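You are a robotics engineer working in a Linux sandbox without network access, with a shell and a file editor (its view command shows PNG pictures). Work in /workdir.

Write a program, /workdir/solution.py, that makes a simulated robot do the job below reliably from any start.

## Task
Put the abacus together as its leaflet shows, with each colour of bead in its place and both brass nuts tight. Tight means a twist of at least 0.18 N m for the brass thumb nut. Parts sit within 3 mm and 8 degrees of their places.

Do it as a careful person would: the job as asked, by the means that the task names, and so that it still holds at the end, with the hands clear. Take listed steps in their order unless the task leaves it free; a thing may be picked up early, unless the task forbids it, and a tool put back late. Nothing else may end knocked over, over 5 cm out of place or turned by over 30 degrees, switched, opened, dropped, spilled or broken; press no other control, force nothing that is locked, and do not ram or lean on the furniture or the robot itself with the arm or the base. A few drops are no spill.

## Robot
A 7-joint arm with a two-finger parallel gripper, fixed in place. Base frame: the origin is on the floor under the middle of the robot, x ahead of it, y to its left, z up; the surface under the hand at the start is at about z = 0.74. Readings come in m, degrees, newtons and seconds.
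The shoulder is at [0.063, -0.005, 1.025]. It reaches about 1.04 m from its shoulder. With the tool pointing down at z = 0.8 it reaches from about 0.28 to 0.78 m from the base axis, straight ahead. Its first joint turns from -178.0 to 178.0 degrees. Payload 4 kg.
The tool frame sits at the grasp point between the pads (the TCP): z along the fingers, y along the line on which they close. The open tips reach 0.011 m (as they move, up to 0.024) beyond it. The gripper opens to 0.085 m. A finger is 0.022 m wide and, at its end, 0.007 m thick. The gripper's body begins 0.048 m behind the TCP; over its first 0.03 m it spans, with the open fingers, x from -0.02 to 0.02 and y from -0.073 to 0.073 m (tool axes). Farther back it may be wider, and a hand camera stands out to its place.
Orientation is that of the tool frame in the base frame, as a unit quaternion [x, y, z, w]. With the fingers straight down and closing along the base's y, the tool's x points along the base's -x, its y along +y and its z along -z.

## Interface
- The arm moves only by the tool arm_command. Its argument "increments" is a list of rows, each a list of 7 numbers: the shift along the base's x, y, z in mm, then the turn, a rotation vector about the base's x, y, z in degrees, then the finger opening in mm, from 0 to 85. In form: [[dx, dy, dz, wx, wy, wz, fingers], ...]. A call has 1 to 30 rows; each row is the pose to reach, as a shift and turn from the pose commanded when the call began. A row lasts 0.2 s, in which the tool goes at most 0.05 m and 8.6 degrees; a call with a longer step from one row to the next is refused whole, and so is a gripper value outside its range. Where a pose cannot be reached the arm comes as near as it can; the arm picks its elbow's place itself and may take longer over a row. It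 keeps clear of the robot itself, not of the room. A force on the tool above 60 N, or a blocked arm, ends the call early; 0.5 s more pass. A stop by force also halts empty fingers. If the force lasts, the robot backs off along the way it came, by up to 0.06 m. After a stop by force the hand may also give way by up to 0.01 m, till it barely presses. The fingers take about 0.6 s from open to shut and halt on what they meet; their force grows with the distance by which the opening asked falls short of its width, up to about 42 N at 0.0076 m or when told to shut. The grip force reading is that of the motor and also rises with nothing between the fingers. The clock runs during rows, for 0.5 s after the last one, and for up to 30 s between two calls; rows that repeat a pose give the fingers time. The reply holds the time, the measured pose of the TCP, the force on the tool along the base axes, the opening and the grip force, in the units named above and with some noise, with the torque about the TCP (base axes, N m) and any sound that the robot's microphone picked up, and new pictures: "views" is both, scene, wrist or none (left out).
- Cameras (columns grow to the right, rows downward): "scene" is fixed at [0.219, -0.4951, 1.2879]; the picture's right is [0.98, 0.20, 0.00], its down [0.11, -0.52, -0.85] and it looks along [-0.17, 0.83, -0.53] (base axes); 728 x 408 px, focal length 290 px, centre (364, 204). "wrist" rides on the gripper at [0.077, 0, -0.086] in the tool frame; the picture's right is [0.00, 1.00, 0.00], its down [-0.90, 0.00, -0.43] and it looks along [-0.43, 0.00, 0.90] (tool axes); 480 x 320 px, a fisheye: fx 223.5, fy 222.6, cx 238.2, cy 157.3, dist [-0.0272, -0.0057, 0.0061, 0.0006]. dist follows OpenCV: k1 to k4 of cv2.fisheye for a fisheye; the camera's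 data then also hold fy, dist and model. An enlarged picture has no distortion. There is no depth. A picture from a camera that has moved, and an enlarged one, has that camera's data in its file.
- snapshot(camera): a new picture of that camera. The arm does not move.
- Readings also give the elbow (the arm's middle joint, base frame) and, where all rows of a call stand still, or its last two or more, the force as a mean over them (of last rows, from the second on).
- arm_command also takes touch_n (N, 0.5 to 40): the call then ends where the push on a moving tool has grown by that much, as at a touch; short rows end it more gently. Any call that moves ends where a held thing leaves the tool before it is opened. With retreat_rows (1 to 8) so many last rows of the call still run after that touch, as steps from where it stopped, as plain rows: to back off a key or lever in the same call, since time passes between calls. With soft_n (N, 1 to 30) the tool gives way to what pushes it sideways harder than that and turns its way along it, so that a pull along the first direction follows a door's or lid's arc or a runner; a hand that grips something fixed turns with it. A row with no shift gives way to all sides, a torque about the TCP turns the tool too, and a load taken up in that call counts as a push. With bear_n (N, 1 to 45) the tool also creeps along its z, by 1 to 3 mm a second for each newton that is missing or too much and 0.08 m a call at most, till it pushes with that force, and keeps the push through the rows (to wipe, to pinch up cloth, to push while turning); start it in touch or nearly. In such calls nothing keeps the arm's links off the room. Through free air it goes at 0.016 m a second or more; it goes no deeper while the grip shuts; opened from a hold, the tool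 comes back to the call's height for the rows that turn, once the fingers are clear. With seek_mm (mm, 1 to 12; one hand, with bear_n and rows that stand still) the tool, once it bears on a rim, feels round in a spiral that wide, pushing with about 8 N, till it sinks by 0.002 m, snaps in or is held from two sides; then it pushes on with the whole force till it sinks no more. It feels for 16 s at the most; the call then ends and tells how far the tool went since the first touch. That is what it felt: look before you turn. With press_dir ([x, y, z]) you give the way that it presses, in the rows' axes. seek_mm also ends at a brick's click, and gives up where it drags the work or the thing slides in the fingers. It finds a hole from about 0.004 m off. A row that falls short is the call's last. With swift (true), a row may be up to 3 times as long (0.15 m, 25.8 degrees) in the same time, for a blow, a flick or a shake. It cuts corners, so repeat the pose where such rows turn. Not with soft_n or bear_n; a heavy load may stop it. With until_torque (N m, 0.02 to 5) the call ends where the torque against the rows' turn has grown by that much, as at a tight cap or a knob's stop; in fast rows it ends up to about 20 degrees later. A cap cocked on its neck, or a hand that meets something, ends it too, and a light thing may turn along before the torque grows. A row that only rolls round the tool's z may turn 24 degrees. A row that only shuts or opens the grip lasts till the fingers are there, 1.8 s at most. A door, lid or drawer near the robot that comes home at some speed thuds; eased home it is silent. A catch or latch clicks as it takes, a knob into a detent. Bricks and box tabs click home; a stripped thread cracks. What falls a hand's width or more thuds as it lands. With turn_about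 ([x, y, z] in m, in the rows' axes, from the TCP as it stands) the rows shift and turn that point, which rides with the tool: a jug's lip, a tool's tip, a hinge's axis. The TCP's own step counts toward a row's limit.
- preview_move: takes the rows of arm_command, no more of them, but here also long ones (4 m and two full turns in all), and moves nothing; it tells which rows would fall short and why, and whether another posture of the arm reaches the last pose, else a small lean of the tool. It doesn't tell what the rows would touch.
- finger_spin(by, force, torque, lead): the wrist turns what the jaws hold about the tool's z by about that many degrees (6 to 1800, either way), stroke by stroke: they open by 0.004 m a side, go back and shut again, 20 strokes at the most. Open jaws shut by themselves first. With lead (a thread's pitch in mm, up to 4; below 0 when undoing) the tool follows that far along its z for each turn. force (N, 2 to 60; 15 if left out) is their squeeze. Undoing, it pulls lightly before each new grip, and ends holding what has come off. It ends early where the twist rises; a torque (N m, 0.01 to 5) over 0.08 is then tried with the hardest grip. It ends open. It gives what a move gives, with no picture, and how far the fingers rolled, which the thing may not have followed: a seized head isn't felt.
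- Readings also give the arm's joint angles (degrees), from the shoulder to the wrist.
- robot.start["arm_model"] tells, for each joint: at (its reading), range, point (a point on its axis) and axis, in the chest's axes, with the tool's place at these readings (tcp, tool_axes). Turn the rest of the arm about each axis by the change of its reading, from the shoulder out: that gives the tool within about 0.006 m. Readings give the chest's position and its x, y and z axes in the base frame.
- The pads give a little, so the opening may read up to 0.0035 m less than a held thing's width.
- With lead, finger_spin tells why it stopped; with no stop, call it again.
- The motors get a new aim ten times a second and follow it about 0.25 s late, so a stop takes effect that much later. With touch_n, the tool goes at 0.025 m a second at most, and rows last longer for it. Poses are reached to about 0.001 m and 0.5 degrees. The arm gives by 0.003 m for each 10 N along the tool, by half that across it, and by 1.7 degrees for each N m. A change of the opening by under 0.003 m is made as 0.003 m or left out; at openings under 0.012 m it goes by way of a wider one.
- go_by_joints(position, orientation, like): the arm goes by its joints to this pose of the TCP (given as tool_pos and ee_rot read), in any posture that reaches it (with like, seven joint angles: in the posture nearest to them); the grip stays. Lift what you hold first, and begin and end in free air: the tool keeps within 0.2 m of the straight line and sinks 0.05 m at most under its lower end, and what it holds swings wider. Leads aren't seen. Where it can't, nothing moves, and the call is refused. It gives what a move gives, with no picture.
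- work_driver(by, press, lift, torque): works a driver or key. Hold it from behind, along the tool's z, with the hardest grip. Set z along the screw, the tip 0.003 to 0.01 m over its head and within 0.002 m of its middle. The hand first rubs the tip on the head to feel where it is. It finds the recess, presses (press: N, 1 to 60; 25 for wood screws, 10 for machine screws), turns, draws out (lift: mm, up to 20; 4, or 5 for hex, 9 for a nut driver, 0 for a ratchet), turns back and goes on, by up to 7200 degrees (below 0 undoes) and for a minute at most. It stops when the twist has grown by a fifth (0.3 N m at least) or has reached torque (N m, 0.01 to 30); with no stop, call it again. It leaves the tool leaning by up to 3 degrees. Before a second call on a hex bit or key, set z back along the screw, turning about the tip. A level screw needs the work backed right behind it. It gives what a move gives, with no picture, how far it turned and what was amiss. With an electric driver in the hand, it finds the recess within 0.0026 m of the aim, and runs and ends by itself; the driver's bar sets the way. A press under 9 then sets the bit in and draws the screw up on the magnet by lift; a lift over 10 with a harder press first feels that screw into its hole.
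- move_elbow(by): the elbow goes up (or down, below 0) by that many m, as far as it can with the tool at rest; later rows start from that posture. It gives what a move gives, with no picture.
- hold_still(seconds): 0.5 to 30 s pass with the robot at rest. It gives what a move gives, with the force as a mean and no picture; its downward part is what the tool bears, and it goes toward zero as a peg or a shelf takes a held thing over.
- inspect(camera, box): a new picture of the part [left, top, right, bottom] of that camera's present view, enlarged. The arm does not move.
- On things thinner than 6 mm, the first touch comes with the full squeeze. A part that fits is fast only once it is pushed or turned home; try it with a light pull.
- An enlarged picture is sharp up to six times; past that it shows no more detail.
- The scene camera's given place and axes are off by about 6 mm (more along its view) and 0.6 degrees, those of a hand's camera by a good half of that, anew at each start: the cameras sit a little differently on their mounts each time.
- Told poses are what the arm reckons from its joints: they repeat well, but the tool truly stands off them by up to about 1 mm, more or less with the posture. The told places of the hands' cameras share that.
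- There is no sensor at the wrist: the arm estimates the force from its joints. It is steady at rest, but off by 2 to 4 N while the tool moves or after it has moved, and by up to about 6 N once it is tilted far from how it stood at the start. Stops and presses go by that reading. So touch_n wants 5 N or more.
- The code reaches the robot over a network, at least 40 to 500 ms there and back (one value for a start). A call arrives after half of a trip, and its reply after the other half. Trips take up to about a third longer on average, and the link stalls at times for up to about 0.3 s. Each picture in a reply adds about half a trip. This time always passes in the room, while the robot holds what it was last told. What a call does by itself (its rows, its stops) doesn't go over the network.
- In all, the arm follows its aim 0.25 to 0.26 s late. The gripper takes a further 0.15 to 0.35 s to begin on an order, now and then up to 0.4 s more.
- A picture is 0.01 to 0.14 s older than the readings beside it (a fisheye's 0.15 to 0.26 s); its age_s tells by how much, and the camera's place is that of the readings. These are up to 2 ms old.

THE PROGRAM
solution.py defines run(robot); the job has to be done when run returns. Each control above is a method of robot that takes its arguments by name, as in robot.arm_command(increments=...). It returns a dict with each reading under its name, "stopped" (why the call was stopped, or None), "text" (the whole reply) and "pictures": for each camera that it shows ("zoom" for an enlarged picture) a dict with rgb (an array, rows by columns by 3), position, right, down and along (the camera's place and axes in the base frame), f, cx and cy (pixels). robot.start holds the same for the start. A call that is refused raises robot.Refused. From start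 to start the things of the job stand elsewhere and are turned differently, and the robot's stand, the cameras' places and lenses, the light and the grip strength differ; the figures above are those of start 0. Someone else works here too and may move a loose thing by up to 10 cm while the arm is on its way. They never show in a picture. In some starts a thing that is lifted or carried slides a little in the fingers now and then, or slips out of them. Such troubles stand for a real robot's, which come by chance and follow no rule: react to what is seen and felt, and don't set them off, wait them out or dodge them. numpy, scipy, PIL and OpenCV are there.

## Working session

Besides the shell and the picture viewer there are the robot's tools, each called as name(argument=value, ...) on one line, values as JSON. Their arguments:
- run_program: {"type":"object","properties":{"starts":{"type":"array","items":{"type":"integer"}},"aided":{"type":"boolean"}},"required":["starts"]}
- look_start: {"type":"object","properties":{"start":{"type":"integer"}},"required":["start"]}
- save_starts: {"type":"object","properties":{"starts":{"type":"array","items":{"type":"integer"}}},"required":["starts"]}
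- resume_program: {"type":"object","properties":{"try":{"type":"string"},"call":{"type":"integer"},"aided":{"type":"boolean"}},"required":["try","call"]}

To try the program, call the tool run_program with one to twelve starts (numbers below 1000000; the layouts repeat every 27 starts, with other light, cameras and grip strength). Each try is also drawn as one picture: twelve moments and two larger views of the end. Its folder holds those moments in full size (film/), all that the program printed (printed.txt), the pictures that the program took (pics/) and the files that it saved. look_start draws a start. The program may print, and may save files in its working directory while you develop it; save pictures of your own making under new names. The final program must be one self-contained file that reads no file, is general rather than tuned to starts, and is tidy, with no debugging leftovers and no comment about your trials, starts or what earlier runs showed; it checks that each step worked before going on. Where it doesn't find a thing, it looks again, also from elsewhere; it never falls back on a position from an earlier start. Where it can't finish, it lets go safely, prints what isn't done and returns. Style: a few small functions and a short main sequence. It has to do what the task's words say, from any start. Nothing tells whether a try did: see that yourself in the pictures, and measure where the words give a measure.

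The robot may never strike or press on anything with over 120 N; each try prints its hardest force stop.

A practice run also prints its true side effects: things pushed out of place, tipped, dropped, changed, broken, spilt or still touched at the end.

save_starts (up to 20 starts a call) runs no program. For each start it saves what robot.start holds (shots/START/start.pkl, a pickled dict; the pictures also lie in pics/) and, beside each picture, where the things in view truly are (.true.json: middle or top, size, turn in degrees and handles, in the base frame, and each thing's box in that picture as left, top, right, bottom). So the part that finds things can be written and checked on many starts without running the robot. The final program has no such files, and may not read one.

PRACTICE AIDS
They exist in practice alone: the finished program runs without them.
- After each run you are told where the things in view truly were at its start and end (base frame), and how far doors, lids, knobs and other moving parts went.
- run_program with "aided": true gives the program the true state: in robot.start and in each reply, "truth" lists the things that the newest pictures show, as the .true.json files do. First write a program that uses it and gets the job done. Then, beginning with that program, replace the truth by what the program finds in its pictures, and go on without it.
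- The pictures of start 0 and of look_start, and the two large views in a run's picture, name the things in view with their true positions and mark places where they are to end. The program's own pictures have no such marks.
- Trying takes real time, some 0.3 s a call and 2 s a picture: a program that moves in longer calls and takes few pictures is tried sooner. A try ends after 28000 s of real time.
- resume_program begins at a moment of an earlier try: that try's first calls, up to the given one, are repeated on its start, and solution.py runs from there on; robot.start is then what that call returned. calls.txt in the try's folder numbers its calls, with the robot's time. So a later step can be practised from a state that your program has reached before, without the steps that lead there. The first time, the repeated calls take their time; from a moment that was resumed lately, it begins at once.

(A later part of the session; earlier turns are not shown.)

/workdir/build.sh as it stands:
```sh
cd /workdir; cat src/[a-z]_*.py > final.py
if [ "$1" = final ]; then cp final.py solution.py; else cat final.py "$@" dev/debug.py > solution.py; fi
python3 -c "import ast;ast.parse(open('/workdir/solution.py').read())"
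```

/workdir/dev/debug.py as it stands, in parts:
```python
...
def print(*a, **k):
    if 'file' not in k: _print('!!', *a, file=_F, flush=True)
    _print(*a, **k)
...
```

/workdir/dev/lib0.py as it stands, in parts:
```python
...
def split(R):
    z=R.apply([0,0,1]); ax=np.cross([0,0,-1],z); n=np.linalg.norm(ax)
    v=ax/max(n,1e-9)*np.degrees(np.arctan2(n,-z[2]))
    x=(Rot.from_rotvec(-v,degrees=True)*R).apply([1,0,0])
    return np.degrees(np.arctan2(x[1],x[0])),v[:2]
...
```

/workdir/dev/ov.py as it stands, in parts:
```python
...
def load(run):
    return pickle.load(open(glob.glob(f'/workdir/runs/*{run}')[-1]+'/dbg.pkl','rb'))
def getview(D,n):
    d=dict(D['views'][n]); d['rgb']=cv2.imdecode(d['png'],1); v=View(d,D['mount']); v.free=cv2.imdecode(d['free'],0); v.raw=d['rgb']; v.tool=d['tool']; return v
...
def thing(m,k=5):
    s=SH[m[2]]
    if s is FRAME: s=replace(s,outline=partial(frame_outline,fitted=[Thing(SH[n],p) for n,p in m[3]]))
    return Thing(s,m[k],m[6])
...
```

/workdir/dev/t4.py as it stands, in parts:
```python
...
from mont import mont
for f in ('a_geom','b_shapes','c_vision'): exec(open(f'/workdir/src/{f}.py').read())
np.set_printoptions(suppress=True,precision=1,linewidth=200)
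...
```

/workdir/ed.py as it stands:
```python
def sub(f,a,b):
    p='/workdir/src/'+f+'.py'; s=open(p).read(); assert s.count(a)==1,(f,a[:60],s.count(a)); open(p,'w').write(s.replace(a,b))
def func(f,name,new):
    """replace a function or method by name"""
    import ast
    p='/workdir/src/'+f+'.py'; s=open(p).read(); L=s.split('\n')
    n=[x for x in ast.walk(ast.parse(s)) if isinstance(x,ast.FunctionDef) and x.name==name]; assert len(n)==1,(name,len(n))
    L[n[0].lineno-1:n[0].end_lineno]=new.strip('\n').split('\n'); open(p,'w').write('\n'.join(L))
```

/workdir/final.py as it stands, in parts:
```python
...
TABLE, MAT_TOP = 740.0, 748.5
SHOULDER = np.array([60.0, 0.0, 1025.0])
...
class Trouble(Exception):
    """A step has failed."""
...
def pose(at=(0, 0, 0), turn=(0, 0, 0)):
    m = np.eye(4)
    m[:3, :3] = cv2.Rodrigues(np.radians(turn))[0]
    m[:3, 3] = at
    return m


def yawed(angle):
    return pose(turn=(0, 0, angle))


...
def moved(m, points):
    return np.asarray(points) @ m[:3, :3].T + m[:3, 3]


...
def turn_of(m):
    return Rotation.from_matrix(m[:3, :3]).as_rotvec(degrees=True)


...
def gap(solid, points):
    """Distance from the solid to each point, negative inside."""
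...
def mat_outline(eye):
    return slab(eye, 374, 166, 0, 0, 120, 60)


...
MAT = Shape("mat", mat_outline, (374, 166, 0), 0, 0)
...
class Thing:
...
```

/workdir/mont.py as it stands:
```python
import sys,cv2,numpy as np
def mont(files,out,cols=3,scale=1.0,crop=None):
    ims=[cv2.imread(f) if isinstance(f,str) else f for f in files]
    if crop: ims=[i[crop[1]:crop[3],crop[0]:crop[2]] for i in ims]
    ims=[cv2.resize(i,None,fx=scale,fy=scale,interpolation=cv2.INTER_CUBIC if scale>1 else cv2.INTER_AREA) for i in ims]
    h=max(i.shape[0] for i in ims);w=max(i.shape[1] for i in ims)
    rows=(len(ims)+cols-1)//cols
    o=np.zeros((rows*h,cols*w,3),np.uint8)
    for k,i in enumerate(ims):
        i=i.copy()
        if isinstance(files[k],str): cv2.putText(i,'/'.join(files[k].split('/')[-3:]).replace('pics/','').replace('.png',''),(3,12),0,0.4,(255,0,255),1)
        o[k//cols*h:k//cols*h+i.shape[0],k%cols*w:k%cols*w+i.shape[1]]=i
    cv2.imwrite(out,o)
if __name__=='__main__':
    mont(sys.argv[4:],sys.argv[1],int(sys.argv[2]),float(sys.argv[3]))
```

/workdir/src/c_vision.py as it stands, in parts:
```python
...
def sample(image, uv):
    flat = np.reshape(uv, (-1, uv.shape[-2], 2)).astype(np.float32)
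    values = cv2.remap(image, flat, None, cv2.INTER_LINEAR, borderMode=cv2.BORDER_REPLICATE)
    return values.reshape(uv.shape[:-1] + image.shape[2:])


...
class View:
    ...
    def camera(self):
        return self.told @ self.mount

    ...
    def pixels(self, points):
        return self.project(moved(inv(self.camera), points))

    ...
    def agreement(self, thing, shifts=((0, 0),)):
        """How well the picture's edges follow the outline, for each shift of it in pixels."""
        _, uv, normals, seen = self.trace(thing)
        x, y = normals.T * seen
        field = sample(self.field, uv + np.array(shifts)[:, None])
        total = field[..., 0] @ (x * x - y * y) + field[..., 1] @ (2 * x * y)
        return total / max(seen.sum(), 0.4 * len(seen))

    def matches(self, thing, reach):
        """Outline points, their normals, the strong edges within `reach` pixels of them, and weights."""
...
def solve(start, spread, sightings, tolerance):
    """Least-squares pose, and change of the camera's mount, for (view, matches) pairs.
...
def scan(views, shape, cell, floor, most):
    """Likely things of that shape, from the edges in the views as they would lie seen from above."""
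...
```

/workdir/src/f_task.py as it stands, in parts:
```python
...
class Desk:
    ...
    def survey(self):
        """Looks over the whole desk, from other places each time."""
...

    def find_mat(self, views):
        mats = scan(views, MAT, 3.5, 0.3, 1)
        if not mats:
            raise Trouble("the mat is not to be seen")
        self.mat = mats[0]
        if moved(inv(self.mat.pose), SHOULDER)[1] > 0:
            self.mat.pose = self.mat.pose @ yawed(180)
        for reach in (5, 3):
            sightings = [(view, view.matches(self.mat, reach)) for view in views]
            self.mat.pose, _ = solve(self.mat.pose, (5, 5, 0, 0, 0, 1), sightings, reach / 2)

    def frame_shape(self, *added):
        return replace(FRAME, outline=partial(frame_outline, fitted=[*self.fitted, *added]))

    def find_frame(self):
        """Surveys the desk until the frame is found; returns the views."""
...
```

```bash
cd /workdir && export OMP_NUM_THREADS=1; ls runs | tr '\n' ' '; cat > tmp/q.py <<'E'
import sys; sys.path.insert(0,'dev')
from ov import *
import glob
from multiprocessing import Pool
def job(r):
    D=load(r.split('/')[-1])
    views=[getview(D,n) for n in range(12)]
    c=scan(views,MAT,3.5,0.2,4)
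    s=r+' frame in mat %s | '%(inv(D['mat'])@D['frame'])[:2,3]
    for t in c: s+=' %s %.2f'%((inv(D['mat'])@t.pose)[:2,3].round(),t.score)
    size=384;cell=3.5
    middle = np.mean([view.camera[:2, 3] for view in views], axis=0)
    x, y = np.meshgrid(*(m + cell * (np.arange(size) - size / 2) for m in middle))
    ground = np.dstack([x, y, np.full_like(x, MAT_TOP)])
    im=0;cv=0
    for v in views:
        uv=v.pixels(ground); f=sample(v.free,uv); im=im+sample(v.rgb,uv)*f[...,None]; cv=cv+f
    im=(im/np.maximum(cv,1)[...,None]).astype(np.uint8)[...,::-1].copy()
    for p in moved(D['mat'],mat_outline((0,0,1000))[::4,:3]):
        cv2.circle(im,tuple(((p[:2]-middle)/cell+size/2).astype(int)),1,(255,0,255),-1)
    return s,im
R=sorted(glob.glob('runs/022_*')+glob.glob('runs/015_*'))
o=Pool(4).map(job,R)
for s,_ in o: print(s)
mont([i for _,i in o],'tmp/a.png',4,1)
E
python3 tmp/q.py
```

```text
003_start0 004_start0 005_start0 006_start14 007_start0 008_start0 009_start1 009_start6 010_start0 011_start0 012_start0 013_start1 013_start12 013_start20 013_start26 013_start7 013_start9 014_start1 015_start20 015_start26 015_start7 015_start9 016_start1 017_start1 018_start1 019_start1 020_start1 021_start7 022_start10 022_start15 022_start16 022_start21 022_start24 022_start25 022_start4 022_start8 runs/015_start20 frame in mat [ 4.8 55.4] |  [5. 0.] 0.58 [-232.    0.] 0.48 [159.   0.] 0.48 [188.   0.] 0.47
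runs/015_start26 frame in mat [-5.4 31.1] |  [-5. -3.] 0.67 [144.  -3.] 0.53 [-232.   -3.] 0.50 [357. -27.] 0.45
runs/015_start7 frame in mat [ 6.4 55.8] |  [ 1. -0.] 0.61 [16. 20.] 0.60 [-222.   -1.] 0.54 [-98.  -0.] 0.51
runs/015_start9 frame in mat [-6.  37.5] |  [2. 3.] 0.67 [-240.    3.] 0.51 [138. -19.] 0.45 [173. -19.] 0.44
runs/022_start10 frame in mat [-26.7 -65.9] |  [ 6. -3.] 0.54 [-209.  -26.] 0.45 [-252.  -28.] 0.44 [308. -18.] 0.41
runs/022_start15 frame in mat [ 5.4 31. ] |  [ 4. -4.] 0.60 [-216.  -21.] 0.47 [356. -25.] 0.43 [153.  -5.] 0.43
runs/022_start16 frame in mat [-4.8 31.1] |  [-2. -4.] 0.55 [354. -29.] 0.48 [-242.  -26.] 0.48 [144. -26.] 0.43
runs/022_start21 frame in mat [ 5.2 31.5] |  [ 4. -3.] 0.56 [150.  -5.] 0.47 [361. -17.] 0.46 [-211.  -26.] 0.45
runs/022_start24 frame in mat [-5.9 31. ] |  [ 1. -5.] 0.59 [-220.  -27.] 0.56 [-225.  344.] 0.46 [139.  -4.] 0.46
runs/022_start25 frame in mat [-7.4 21.4] |  [ 1. -4.] 0.50 [-120.  -26.] 0.48 [-175.  -26.] 0.45 [-219.  -26.] 0.43
runs/022_start4 frame in mat [-6.1 23.4] |  [ 0. -3.] 0.66 [-222.  -27.] 0.54 [139.  -3.] 0.53 [-215. -357.] 0.45
runs/022_start8 frame in mat [224.2 -13.1] |  [ 5. -0.] 0.51 [220.  22.] 0.50 [364.  21.] 0.45 [   4. -332.] 0.41
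```

View /workdir/tmp/a.png

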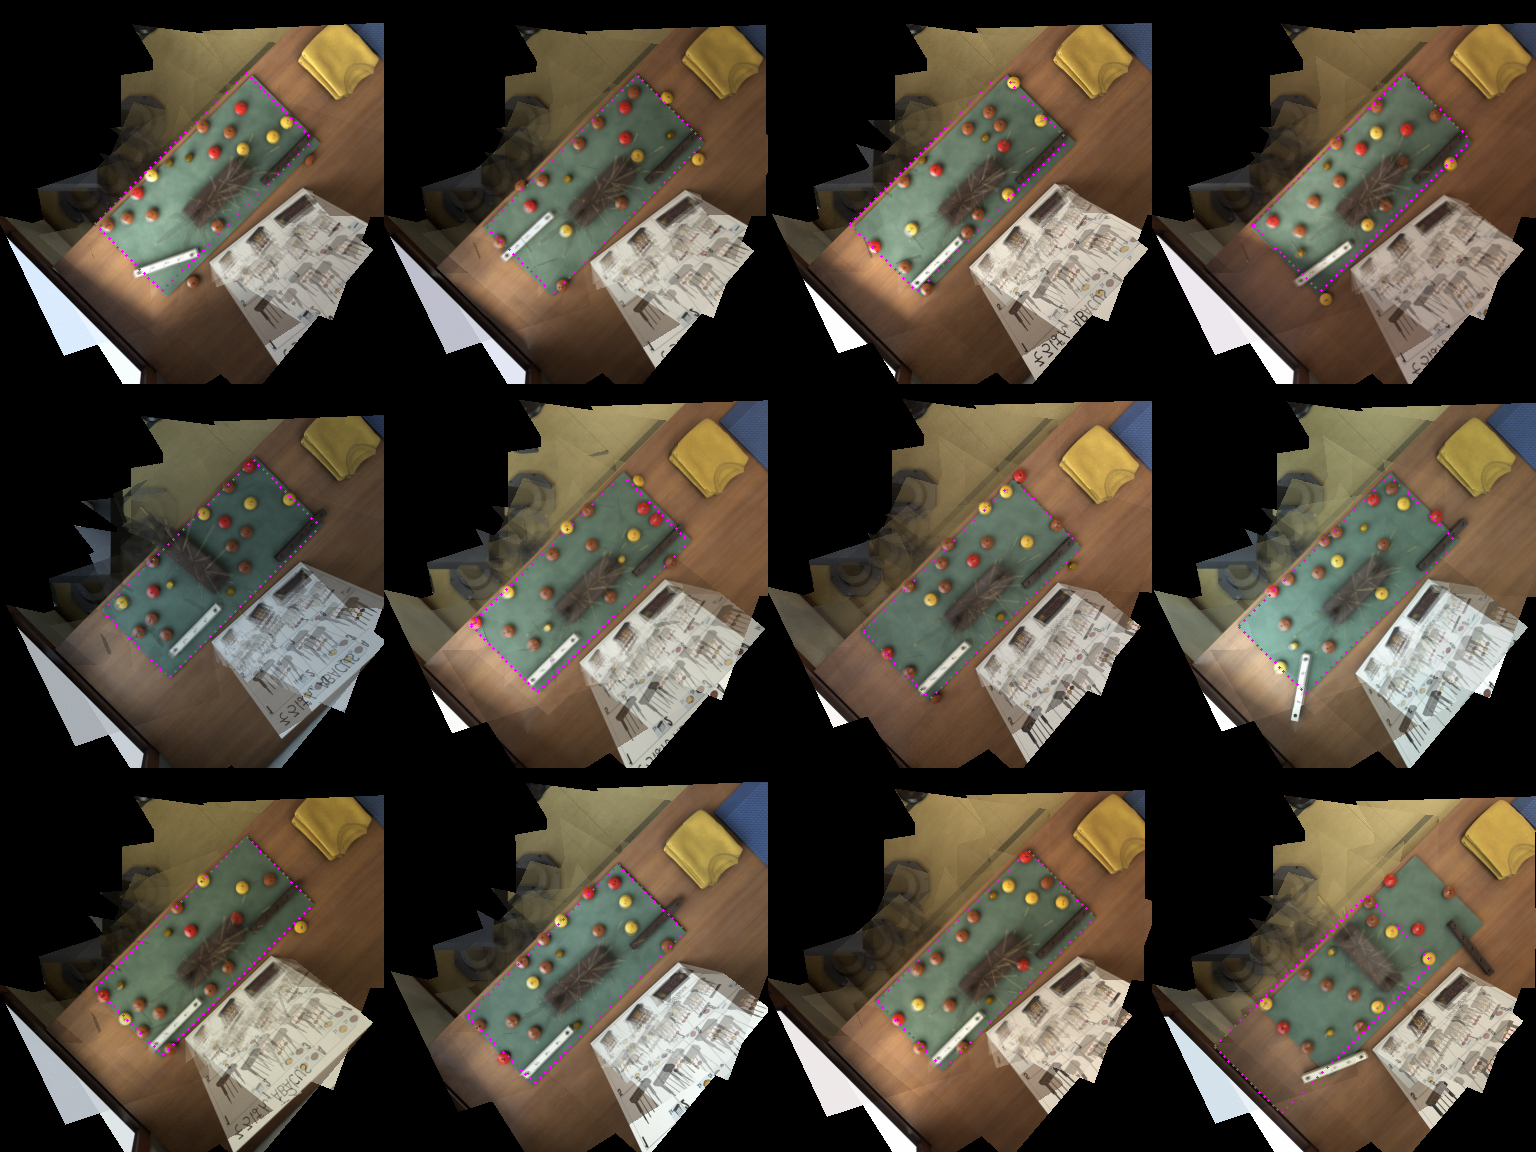

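```bash
cd /workdir && export OMP_NUM_THREADS=1; cp -r src src_022; cat ed.py; python3 - <<'E'
from ed import *
func('c_vision','scan','''def from_above(views, cell, z, feature):
    """A square grid of level places under the views, and a feature of the pictures at them."""
    middle = np.mean([view.camera[:2, 3] for view in views], axis=0)
    x, y = np.meshgrid(*(m + cell * np.arange(-192, 192) for m in middle))
    total = cover = 0
    for view in views:
        uv = view.pixels(np.dstack([x, y, np.full_like(x, z)]))
        free = sample(view.free, uv)
        total, cover = total + feature(sample(view.rgb, uv)) * free, cover + free
    return x, y, total / np.maximum(cover, 1)


def greenest_patch(views):
    """About where the mat lies: the greenest patch of its size."""
    x, y, green = from_above(views, 4, MAT_TOP, lambda rgb: rgb[..., 1] / (rgb[..., 0] + 10))
    offsets = np.dstack([x - x.mean(), y - y.mean(), 0 * x])[88:-88, 88:-88]
    patches = []
    for yaw in range(0, 180, 2):
        inside = gap((yawed(yaw), MAT.half, False), offsets) <= 0
        _, score, _, (column, row) = cv2.minMaxLoc(cv2.filter2D(green, -1, inside / inside.sum()))
        patches.append((score, pose((x[row, column], y[row, column], MAT_TOP), (0, 0, yaw))))
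    return max(patches, key=lambda patch: patch[0])[1]


def scan(views, shape, cell, floor, most):
    """Likely things of that shape, from the edges in the views as they would lie seen from above."""
    x, y, field = from_above(views, cell, MAT_TOP + shape.origin_z + shape.scan_z, edge_field)
    spectrum = fft.fft2(field)
    outline = shape.outline((0.1, 0.1, 1000))
    outline = outline[abs(outline[:, 2] - shape.scan_z) < 3]
    best, best_yaw = np.zeros((2, *x.shape), np.float32)
    for yaw in [0] if shape.is_round else np.arange(0, 180, np.degrees(1.5 * cell / shape.half[0])):
        columns, rows, _ = np.round(moved(yawed(yaw), outline[:, :3]) / cell).astype(int).T
        template = np.zeros(x.shape, np.complex64)
        np.add.at(template, (rows, columns), -(moved(yawed(yaw), outline[:, 3:]) @ (1, 1j, 0)) ** 2)
        score = fft.ifft2(spectrum * fft.fft2(template).conj()).real / len(outline)
        best_yaw[score > best], best = yaw, np.maximum(score, best)
    peaks = zip(*np.nonzero((best > floor) & (best == cv2.dilate(best, np.ones((11, 11))))))
    things = [Thing(shape, pose((x[p], y[p], MAT_TOP + shape.origin_z), (0, 0, best_yaw[p])), best[p]) for p in peaks]
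    return sorted(things, key=lambda thing: -thing.score)[:most]
''')
s=open('src/f_task.py').read()
a=s.index('    def find_mat'); b=s.index('    def frame_shape')
s=s[:a]+'''    def find_mat(self, views):
        """Measures the mat, with its y pointing away from the arm."""
        for _ in range(3):
            mat = Thing(MAT, greenest_patch(views))
            mat.pose = mat.pose @ yawed(180 * (moved(inv(mat.pose), SHOULDER)[1] > 0))
            for reach in (6, 3):
                sightings = [(view, view.matches(mat, reach)) for view in views]
                mat.pose, _ = solve(mat.pose, (5, 5, 0, 0, 0, 1), sightings, reach / 2)
            if max(view.agreement(mat)[0] for view in views) > 0.4:
                self.mat = mat
                return
            views += self.survey()
        raise Trouble("the mat is not to be seen")

'''+s[b:]
open('src/f_task.py','w').write(s)
E
sh build.sh
cat > tmp/q.py <<'E'
import sys; sys.path.insert(0,'dev')
from ov import *
import glob,time
from multiprocessing import Pool
def job(r):
    D=load(r.split('/')[-1])
    views=[getview(D,n) for n in range(12)]
    t=time.time(); g=greenest_patch(views); t=time.time()-t
    d=Desk(None); d.find_mat(views); M=d.mat.pose
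    s=r+' frame in mat %s first guess %s old %s %.1fs'%((inv(M)@D['frame'])[:2,3],(inv(M)@g)[:2,3],(inv(M)@D['mat'])[:2,3],t)+' yaw %.1f '%turn_of(M)[2]+str(sorted(round(float(v.agreement(d.mat)[0]),2) for v in views)[-3:])
    ch=[from_above(views,3.5,MAT_TOP,lambda c:c[...,k]) for k in (2,1,0)]
    im=np.dstack([c[2] for c in ch]).astype(np.uint8).copy(); x,y,_=ch[0]
    for p in moved(M,mat_outline((0,0,1000))[::4,:3]):
        cv2.circle(im,tuple(((p[:2]-(x[0,0],y[0,0]))/3.5).astype(int)),1,(255,0,255),-1)
    return s,im
R=sorted(glob.glob('runs/022_*')+glob.glob('runs/015_*')+glob.glob('runs/013_start1*')+glob.glob('runs/009_start6'))
o=Pool(4).map(job,R)
for s,_ in o: print(s)
mont([i for _,i in o],'tmp/a.png',5,.7)
E
python3 tmp/q.py; python3 - <<'E'
import re
L=open('/workdir/runs/022_start4/dbg.txt').read().split('\n')
for l in L:
    if l.startswith('INSTALL'): cur=l
    if l.startswith('  plan'): plan=l
    if 'track_frame' in l and l.startswith('  v'):
        x=[float(a) for a in re.findall(r'-?\d+\.?\d*',l.split(' d ')[1])]
        if max(map(abs,x[:2]))>0.9: print(cur,l,'\n',plan)
E
```

```text
def sub(f,a,b):
    p='/workdir/src/'+f+'.py'; s=open(p).read(); assert s.count(a)==1,(f,a[:60],s.count(a)); open(p,'w').write(s.replace(a,b))
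def func(f,name,new):
    """replace a function or method by name"""
    import ast
    p='/workdir/src/'+f+'.py'; s=open(p).read(); L=s.split('\n')
    n=[x for x in ast.walk(ast.parse(s)) if isinstance(x,ast.FunctionDef) and x.name==name]; assert len(n)==1,(name,len(n))
    L[n[0].lineno-1:n[0].end_lineno]=new.strip('\n').split('\n'); open(p,'w').write('\n'.join(L))
INSTALL nut [-98. 212.]   v123 track_frame frame 0.86 d [-1.2  2.8  0. ] [0.0, 0.0, 1.11] 
   plan  nut [610.3 399.7 758.9] tilt 0 sc 0.97 hold [ 0.   0.  18.9] pitch 0 polar [ 36.  680.1 777.8  -0.   -0.  -21. ] room [7.9]
INSTALL nut [ 98. 212.]   v126 track_frame frame 0.80 d [-0.3  1.   0. ] [0.0, 0.0, 0.76] 
   plan  nut [621.5  37.9 757.6] tilt 0 sc 0.99 hold [ 0.   0.  18.9] pitch 0 polar [  3.9 562.8 776.5  -0.   -0.   -3.9] room [95.9]
INSTALL nut [ 98. 212.]   v129 track_frame frame 0.83 d [1.6 3.5 0. ] [0.0, 0.0, -1.36] 
   plan  nut [621.5  37.9 757.6] tilt 0 sc 0.99 hold [ 0.   0.  18.9] pitch 0 polar [  3.9 562.8 776.5  -0.   -0.   -3.9] room [95.9]multiprocessing.pool.RemoteTraceback: 
"""
Traceback (most recent call last):
  File "/workdir/tmp/q.py", line 6, in job
    D=load(r.split('/')[-1])
  File "/workdir/dev/ov.py", line 8, in load
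    return pickle.load(open(glob.glob(f'/workdir/runs/*{run}')[-1]+'/dbg.pkl','rb'))
                       ~~~~^^^^^^^^^^^^^^^^^^^^^^^^^^^^^^^^^^^^^^^^^^^^^^^^^^^^^^^^
FileNotFoundError: [Errno 2] No such file or directory: '/workdir/runs/009_start6/dbg.pkl'
"""

The above exception was the direct cause of the following exception:

Traceback (most recent call last):
  File "/workdir/tmp/q.py", line 17, in <module>
    o=Pool(4).map(job,R)
FileNotFoundError: [Errno 2] No such file or directory: '/workdir/runs/009_start6/dbg.pkl'
```

View /workdir/tmp/a.png

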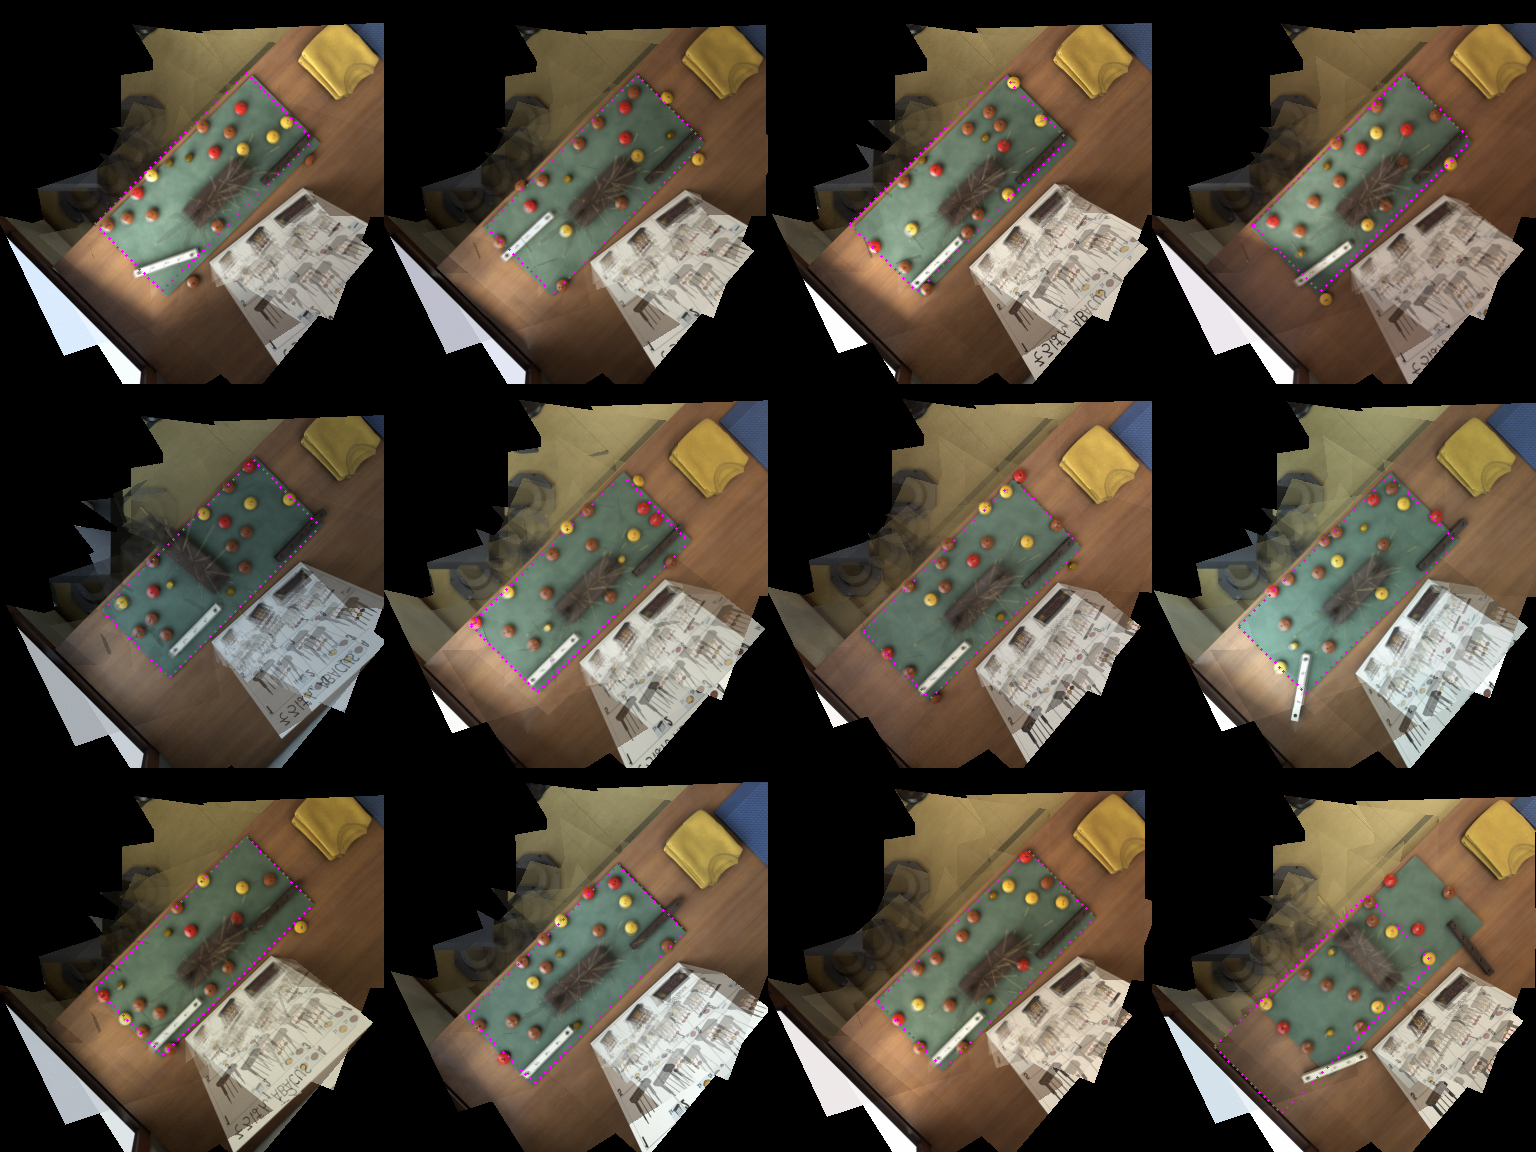

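```bash
cd /workdir && export OMP_NUM_THREADS=1; sed -i "s/+glob.glob('runs\/009_start6')//" tmp/q.py; python3 tmp/q.py; awk '/INSTALL nut/{p=1} p' runs/022_start4/dbg.txt | grep -E "spin|feel<(start|tigh)|  v1" | sed 's/ q \[[^]]*\]//' | cut -c1-230
```

```text
runs/013_start1 frame in mat [ 6.1 30.3] first guess [ 1.1 -0.2] old [11.6  0.1] 2.4s yaw -45.2 [0.57, 0.74, 0.8]
runs/013_start12 frame in mat [-29.7 -52.8] first guess [ 1.9 -0.2] old [  0.1 -27. ] 1.0s yaw -44.8 [0.54, 0.58, 0.74]
runs/015_start20 frame in mat [ 6.  29.6] first guess [0.7 0.6] old [  1.1 -25.8] 2.2s yaw -45.0 [0.58, 0.75, 0.77]
runs/015_start26 frame in mat [-5.2 31.1] first guess [-4.3 -1.8] old [ 0.1 -0. ] 2.4s yaw -45.0 [0.61, 0.74, 0.87]
runs/015_start7 frame in mat [ 5.9 31.4] first guess [ 3.4 -0.1] old [ -0.6 -24.3] 1.8s yaw -45.0 [0.58, 0.72, 0.74]
runs/015_start9 frame in mat [ 5.6 30.1] first guess [ 1.1 -0.9] old [11.6 -7.4] 1.8s yaw -45.0 [0.55, 0.71, 0.74]
runs/022_start10 frame in mat [-26.4 -66. ] first guess [2.3 3.3] old [ 0.3 -0.1] 1.9s yaw -45.0 [0.64, 0.72, 0.74]
runs/022_start15 frame in mat [ 5.4 31. ] first guess [ 3.7 -0.6] old [ 0. -0.] 1.9s yaw -44.8 [0.65, 0.68, 0.78]
runs/022_start16 frame in mat [-4.7 30.5] first guess [-5.7  1.2] old [ 0.2 -0.6] 2.2s yaw -45.0 [0.57, 0.63, 0.72]
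runs/022_start21 frame in mat [ 5.5 31.4] first guess [-1.9  0.8] old [ 0.4 -0.1] 1.4s yaw -45.1 [0.51, 0.69, 0.72]
runs/022_start24 frame in mat [-5.7 31. ] first guess [-1.1 -0.1] old [ 0.1 -0. ] 2.1s yaw -45.0 [0.51, 0.64, 0.87]
runs/022_start25 frame in mat [-7.4 21.4] first guess [-3.4  0.8] old [ 0. -0.] 1.9s yaw -45.0 [0.51, 0.69, 0.74]
runs/022_start4 frame in mat [-4.9 25.1] first guess [-3.3 -0.6] old [0.9 1.6] 1.3s yaw -44.2 [0.56, 0.63, 0.67]
runs/022_start8 frame in mat [  1.9 -39.1] first guess [-1.9 -0.6] old [-222.3  -25.4] 1.5s yaw -44.7 [0.52, 0.53, 0.61]
  v119 pinpoint nut 0.90 d [0.6 0.3 1.6] [0.46, -1.1, 0.0]
  v119 pinpoint nut 0.90 d [0.1 0.  0.2] [-0.06, -0.14, -0.0]
  v119 pinpoint nut 0.62 d [ 0.4  0.4 -0.8] [176.14, 0.0, 0.18]
  v119 pinpoint nut 0.60 d [-0.1  0.3 -0. ] [-4.44, 0.68, -0.0]
  v120 track_frame frame 0.83 d [-0.2  0.1  0. ] [0.0, 0.0, -0.11]
  v121 check_load nut 0.93 d [-1.1  0.3 -1.9] [-0.26, 0.13, 0.0] inhand [ -1.1   0.3 -20.8] [-0.26, 0.13, 0.0] onframe [-97.2   0.2 239.8]
    . 913/1031 feel<start_thread [ 18.9 665.3 987.    0.6  -0.  -63.9] err [ 0.8 -0.6  2.9] 0.34 op 25.6 F [-0.6, 0.0, 2.5] T 0.1
    . 964/1164 spin<start_thread [ 18.9 664.2 984.8   0.5  -0.3  -4.2] err [-0.4 -1.  -0.4] 0.12 op 36.0 F [-2.1, 1.4, -0.3] T 0.15
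  v122 is_fitted nut 0.94 d [-0.7  0.4  3.9] [0.65, -0.39, -0.0]
  v123 track_frame frame 0.86 d [-1.2  2.8  0. ] [0.0, 0.0, 1.11]
    . 975/1171 feel<tighten [ 18.9 664.6 982.6   0.1  -0.2  -0.2] err [-0.2  0.1  0.1] 0.31 op 36.0 F [-1.0, 0.6, 0.4] T 0.17
    . 1045/1333 spin<tighten [ 18.9 665.  980.3  -0.5   0.2  -0.8] err [0. 0. 0.] 0.19 op 38.9 F [-0.7, 2.0, 0.1] T -0.03
    . 1120/1501 spin<tighten [ 19.  665.1 980.7  -0.3  -0.9   0.5] err [ 0.1 -0.1  0. ] 0.22 op 36.0 F [-2.2, 1.4, -0.6] T -0.02
    . 1156/1594 spin<tighten [ 18.9 665.  981.4   0.1  -0.    0.2] err [0.  0.  0.1] 0.35 op 36.0 F [-2.7, 1.4, -0.2] T 0.06
  v125 pinpoint nut 0.93 d [ 0.2  0.4 -1.1] [-0.1, 0.13, -0.0]
  v125 pinpoint nut 0.93 d [-0.  0. -0.] [0.03, 0.01, -0.0]
  v125 pinpoint nut 0.61 d [ 2.1  0.7 -0.3] [178.88, -0.0, -0.43]
  v125 pinpoint nut 0.55 d [-0.1  0.3  0.4] [-2.75, -0.33, 0.0]
  v126 track_frame frame 0.80 d [-0.3  1.   0. ] [0.0, 0.0, 0.76]
  v127 check_load nut 0.91 d [0.  0.3 0.2] [-0.07, 0.62, 0.0] inhand [  0.    0.3 -18.8] [-0.07, 0.62, 0.0] onframe [ 97.8  -0.6 241.2]
    . 1198/1655 feel<start_thread [ 35.8 598.3 985.7   0.3  -0.5 -78.9] err [-0.8  0.8  5.2] 0.25 op 26.0 F [-2.1, 2.3, -0.7] T 0.07 ## stopped in row 8: the force on the tool changed by as much as was aske []
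    . 1248/1766 spin<start_thread [ 35.9 598.3 985.    0.3  -0.5  -3.2] err [-0.3  0.3  0.6] 0.56 op 36.0 F [-1.7, 1.2, 0.0] T 0.0
  v128 is_fitted nut 0.92 d [1.9 0.3 4.7] [0.04, -0.51, -0.0]
  v129 track_frame frame 0.83 d [1.6 3.5 0. ] [0.0, 0.0, -1.36]
    . 1261/1773 feel<tighten [ 35.9 597.3 982.1   0.1  -0.1  -0.1] err [-0.2 -0.  -0.4] 0.19 op 36.0 F [-1.3, 0.4, -1.2] T 0.15
    . 1334/1944 spin<tighten [ 35.9 598.2 981.1  -0.6  -0.7   3.8] err [0.3 0.1 0.3] 0.40 op 36.0 F [-2.5, 0.5, -0.5] T 0.06
    . 1403/2113 spin<tighten [ 35.9 598.3 980.    0.6  -0.8   3.2] err [-0.1  0.1  0.1] 0.39 op 36.0 F [-1.0, 1.1, -0.3] T 0.0
    . 1450/2223 spin<tighten [ 35.8 598.5 981.9  -0.4   0.4  -1.7] err [-0.1 -0.3 -0.4] 0.14 op 36.0 F [-2.2, 3.4, 0.2] T -0.01
```

```bash
cd /workdir && export OMP_NUM_THREADS=1; python3 - <<'E'
from ed import *
sub('f_task','for reach in (6, 3):','for reach in (8, 5, 3):')
E
sh build.sh; python3 tmp/q.py | sed 's/first guess.*s yaw/yaw/'
```

```text
runs/013_start1 frame in mat [ 6.2 30.2] yaw -45.1 [0.56, 0.74, 0.8]
runs/013_start12 frame in mat [-29.6 -52.8] yaw -45.0 [0.53, 0.58, 0.74]
runs/015_start20 frame in mat [ 6.2 29.6] yaw -44.9 [0.58, 0.75, 0.77]
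runs/015_start26 frame in mat [ 6.8 31.1] yaw -45.1 [0.61, 0.64, 0.72]
runs/015_start7 frame in mat [ 6.  31.4] yaw -45.0 [0.58, 0.72, 0.74]
runs/015_start9 frame in mat [ 5.9 30.1] yaw -45.0 [0.55, 0.72, 0.74]
runs/022_start10 frame in mat [-26.2 -65.9] yaw -45.0 [0.64, 0.72, 0.75]
runs/022_start15 frame in mat [ 5.4 30.9] yaw -44.7 [0.65, 0.68, 0.78]
runs/022_start16 frame in mat [-5.  30.5] yaw -45.0 [0.58, 0.63, 0.72]
runs/022_start21 frame in mat [ 5.5 31.5] yaw -45.1 [0.52, 0.7, 0.72]
runs/022_start24 frame in mat [-5.8 31. ] yaw -45.0 [0.51, 0.64, 0.88]
runs/022_start25 frame in mat [-7.3 21.4] yaw -45.0 [0.51, 0.69, 0.74]
runs/022_start4 frame in mat [ 5.  23.4] yaw -45.0 [0.61, 0.62, 0.75]
runs/022_start8 frame in mat [  1.9 -39.1] yaw -44.8 [0.52, 0.54, 0.61]
```

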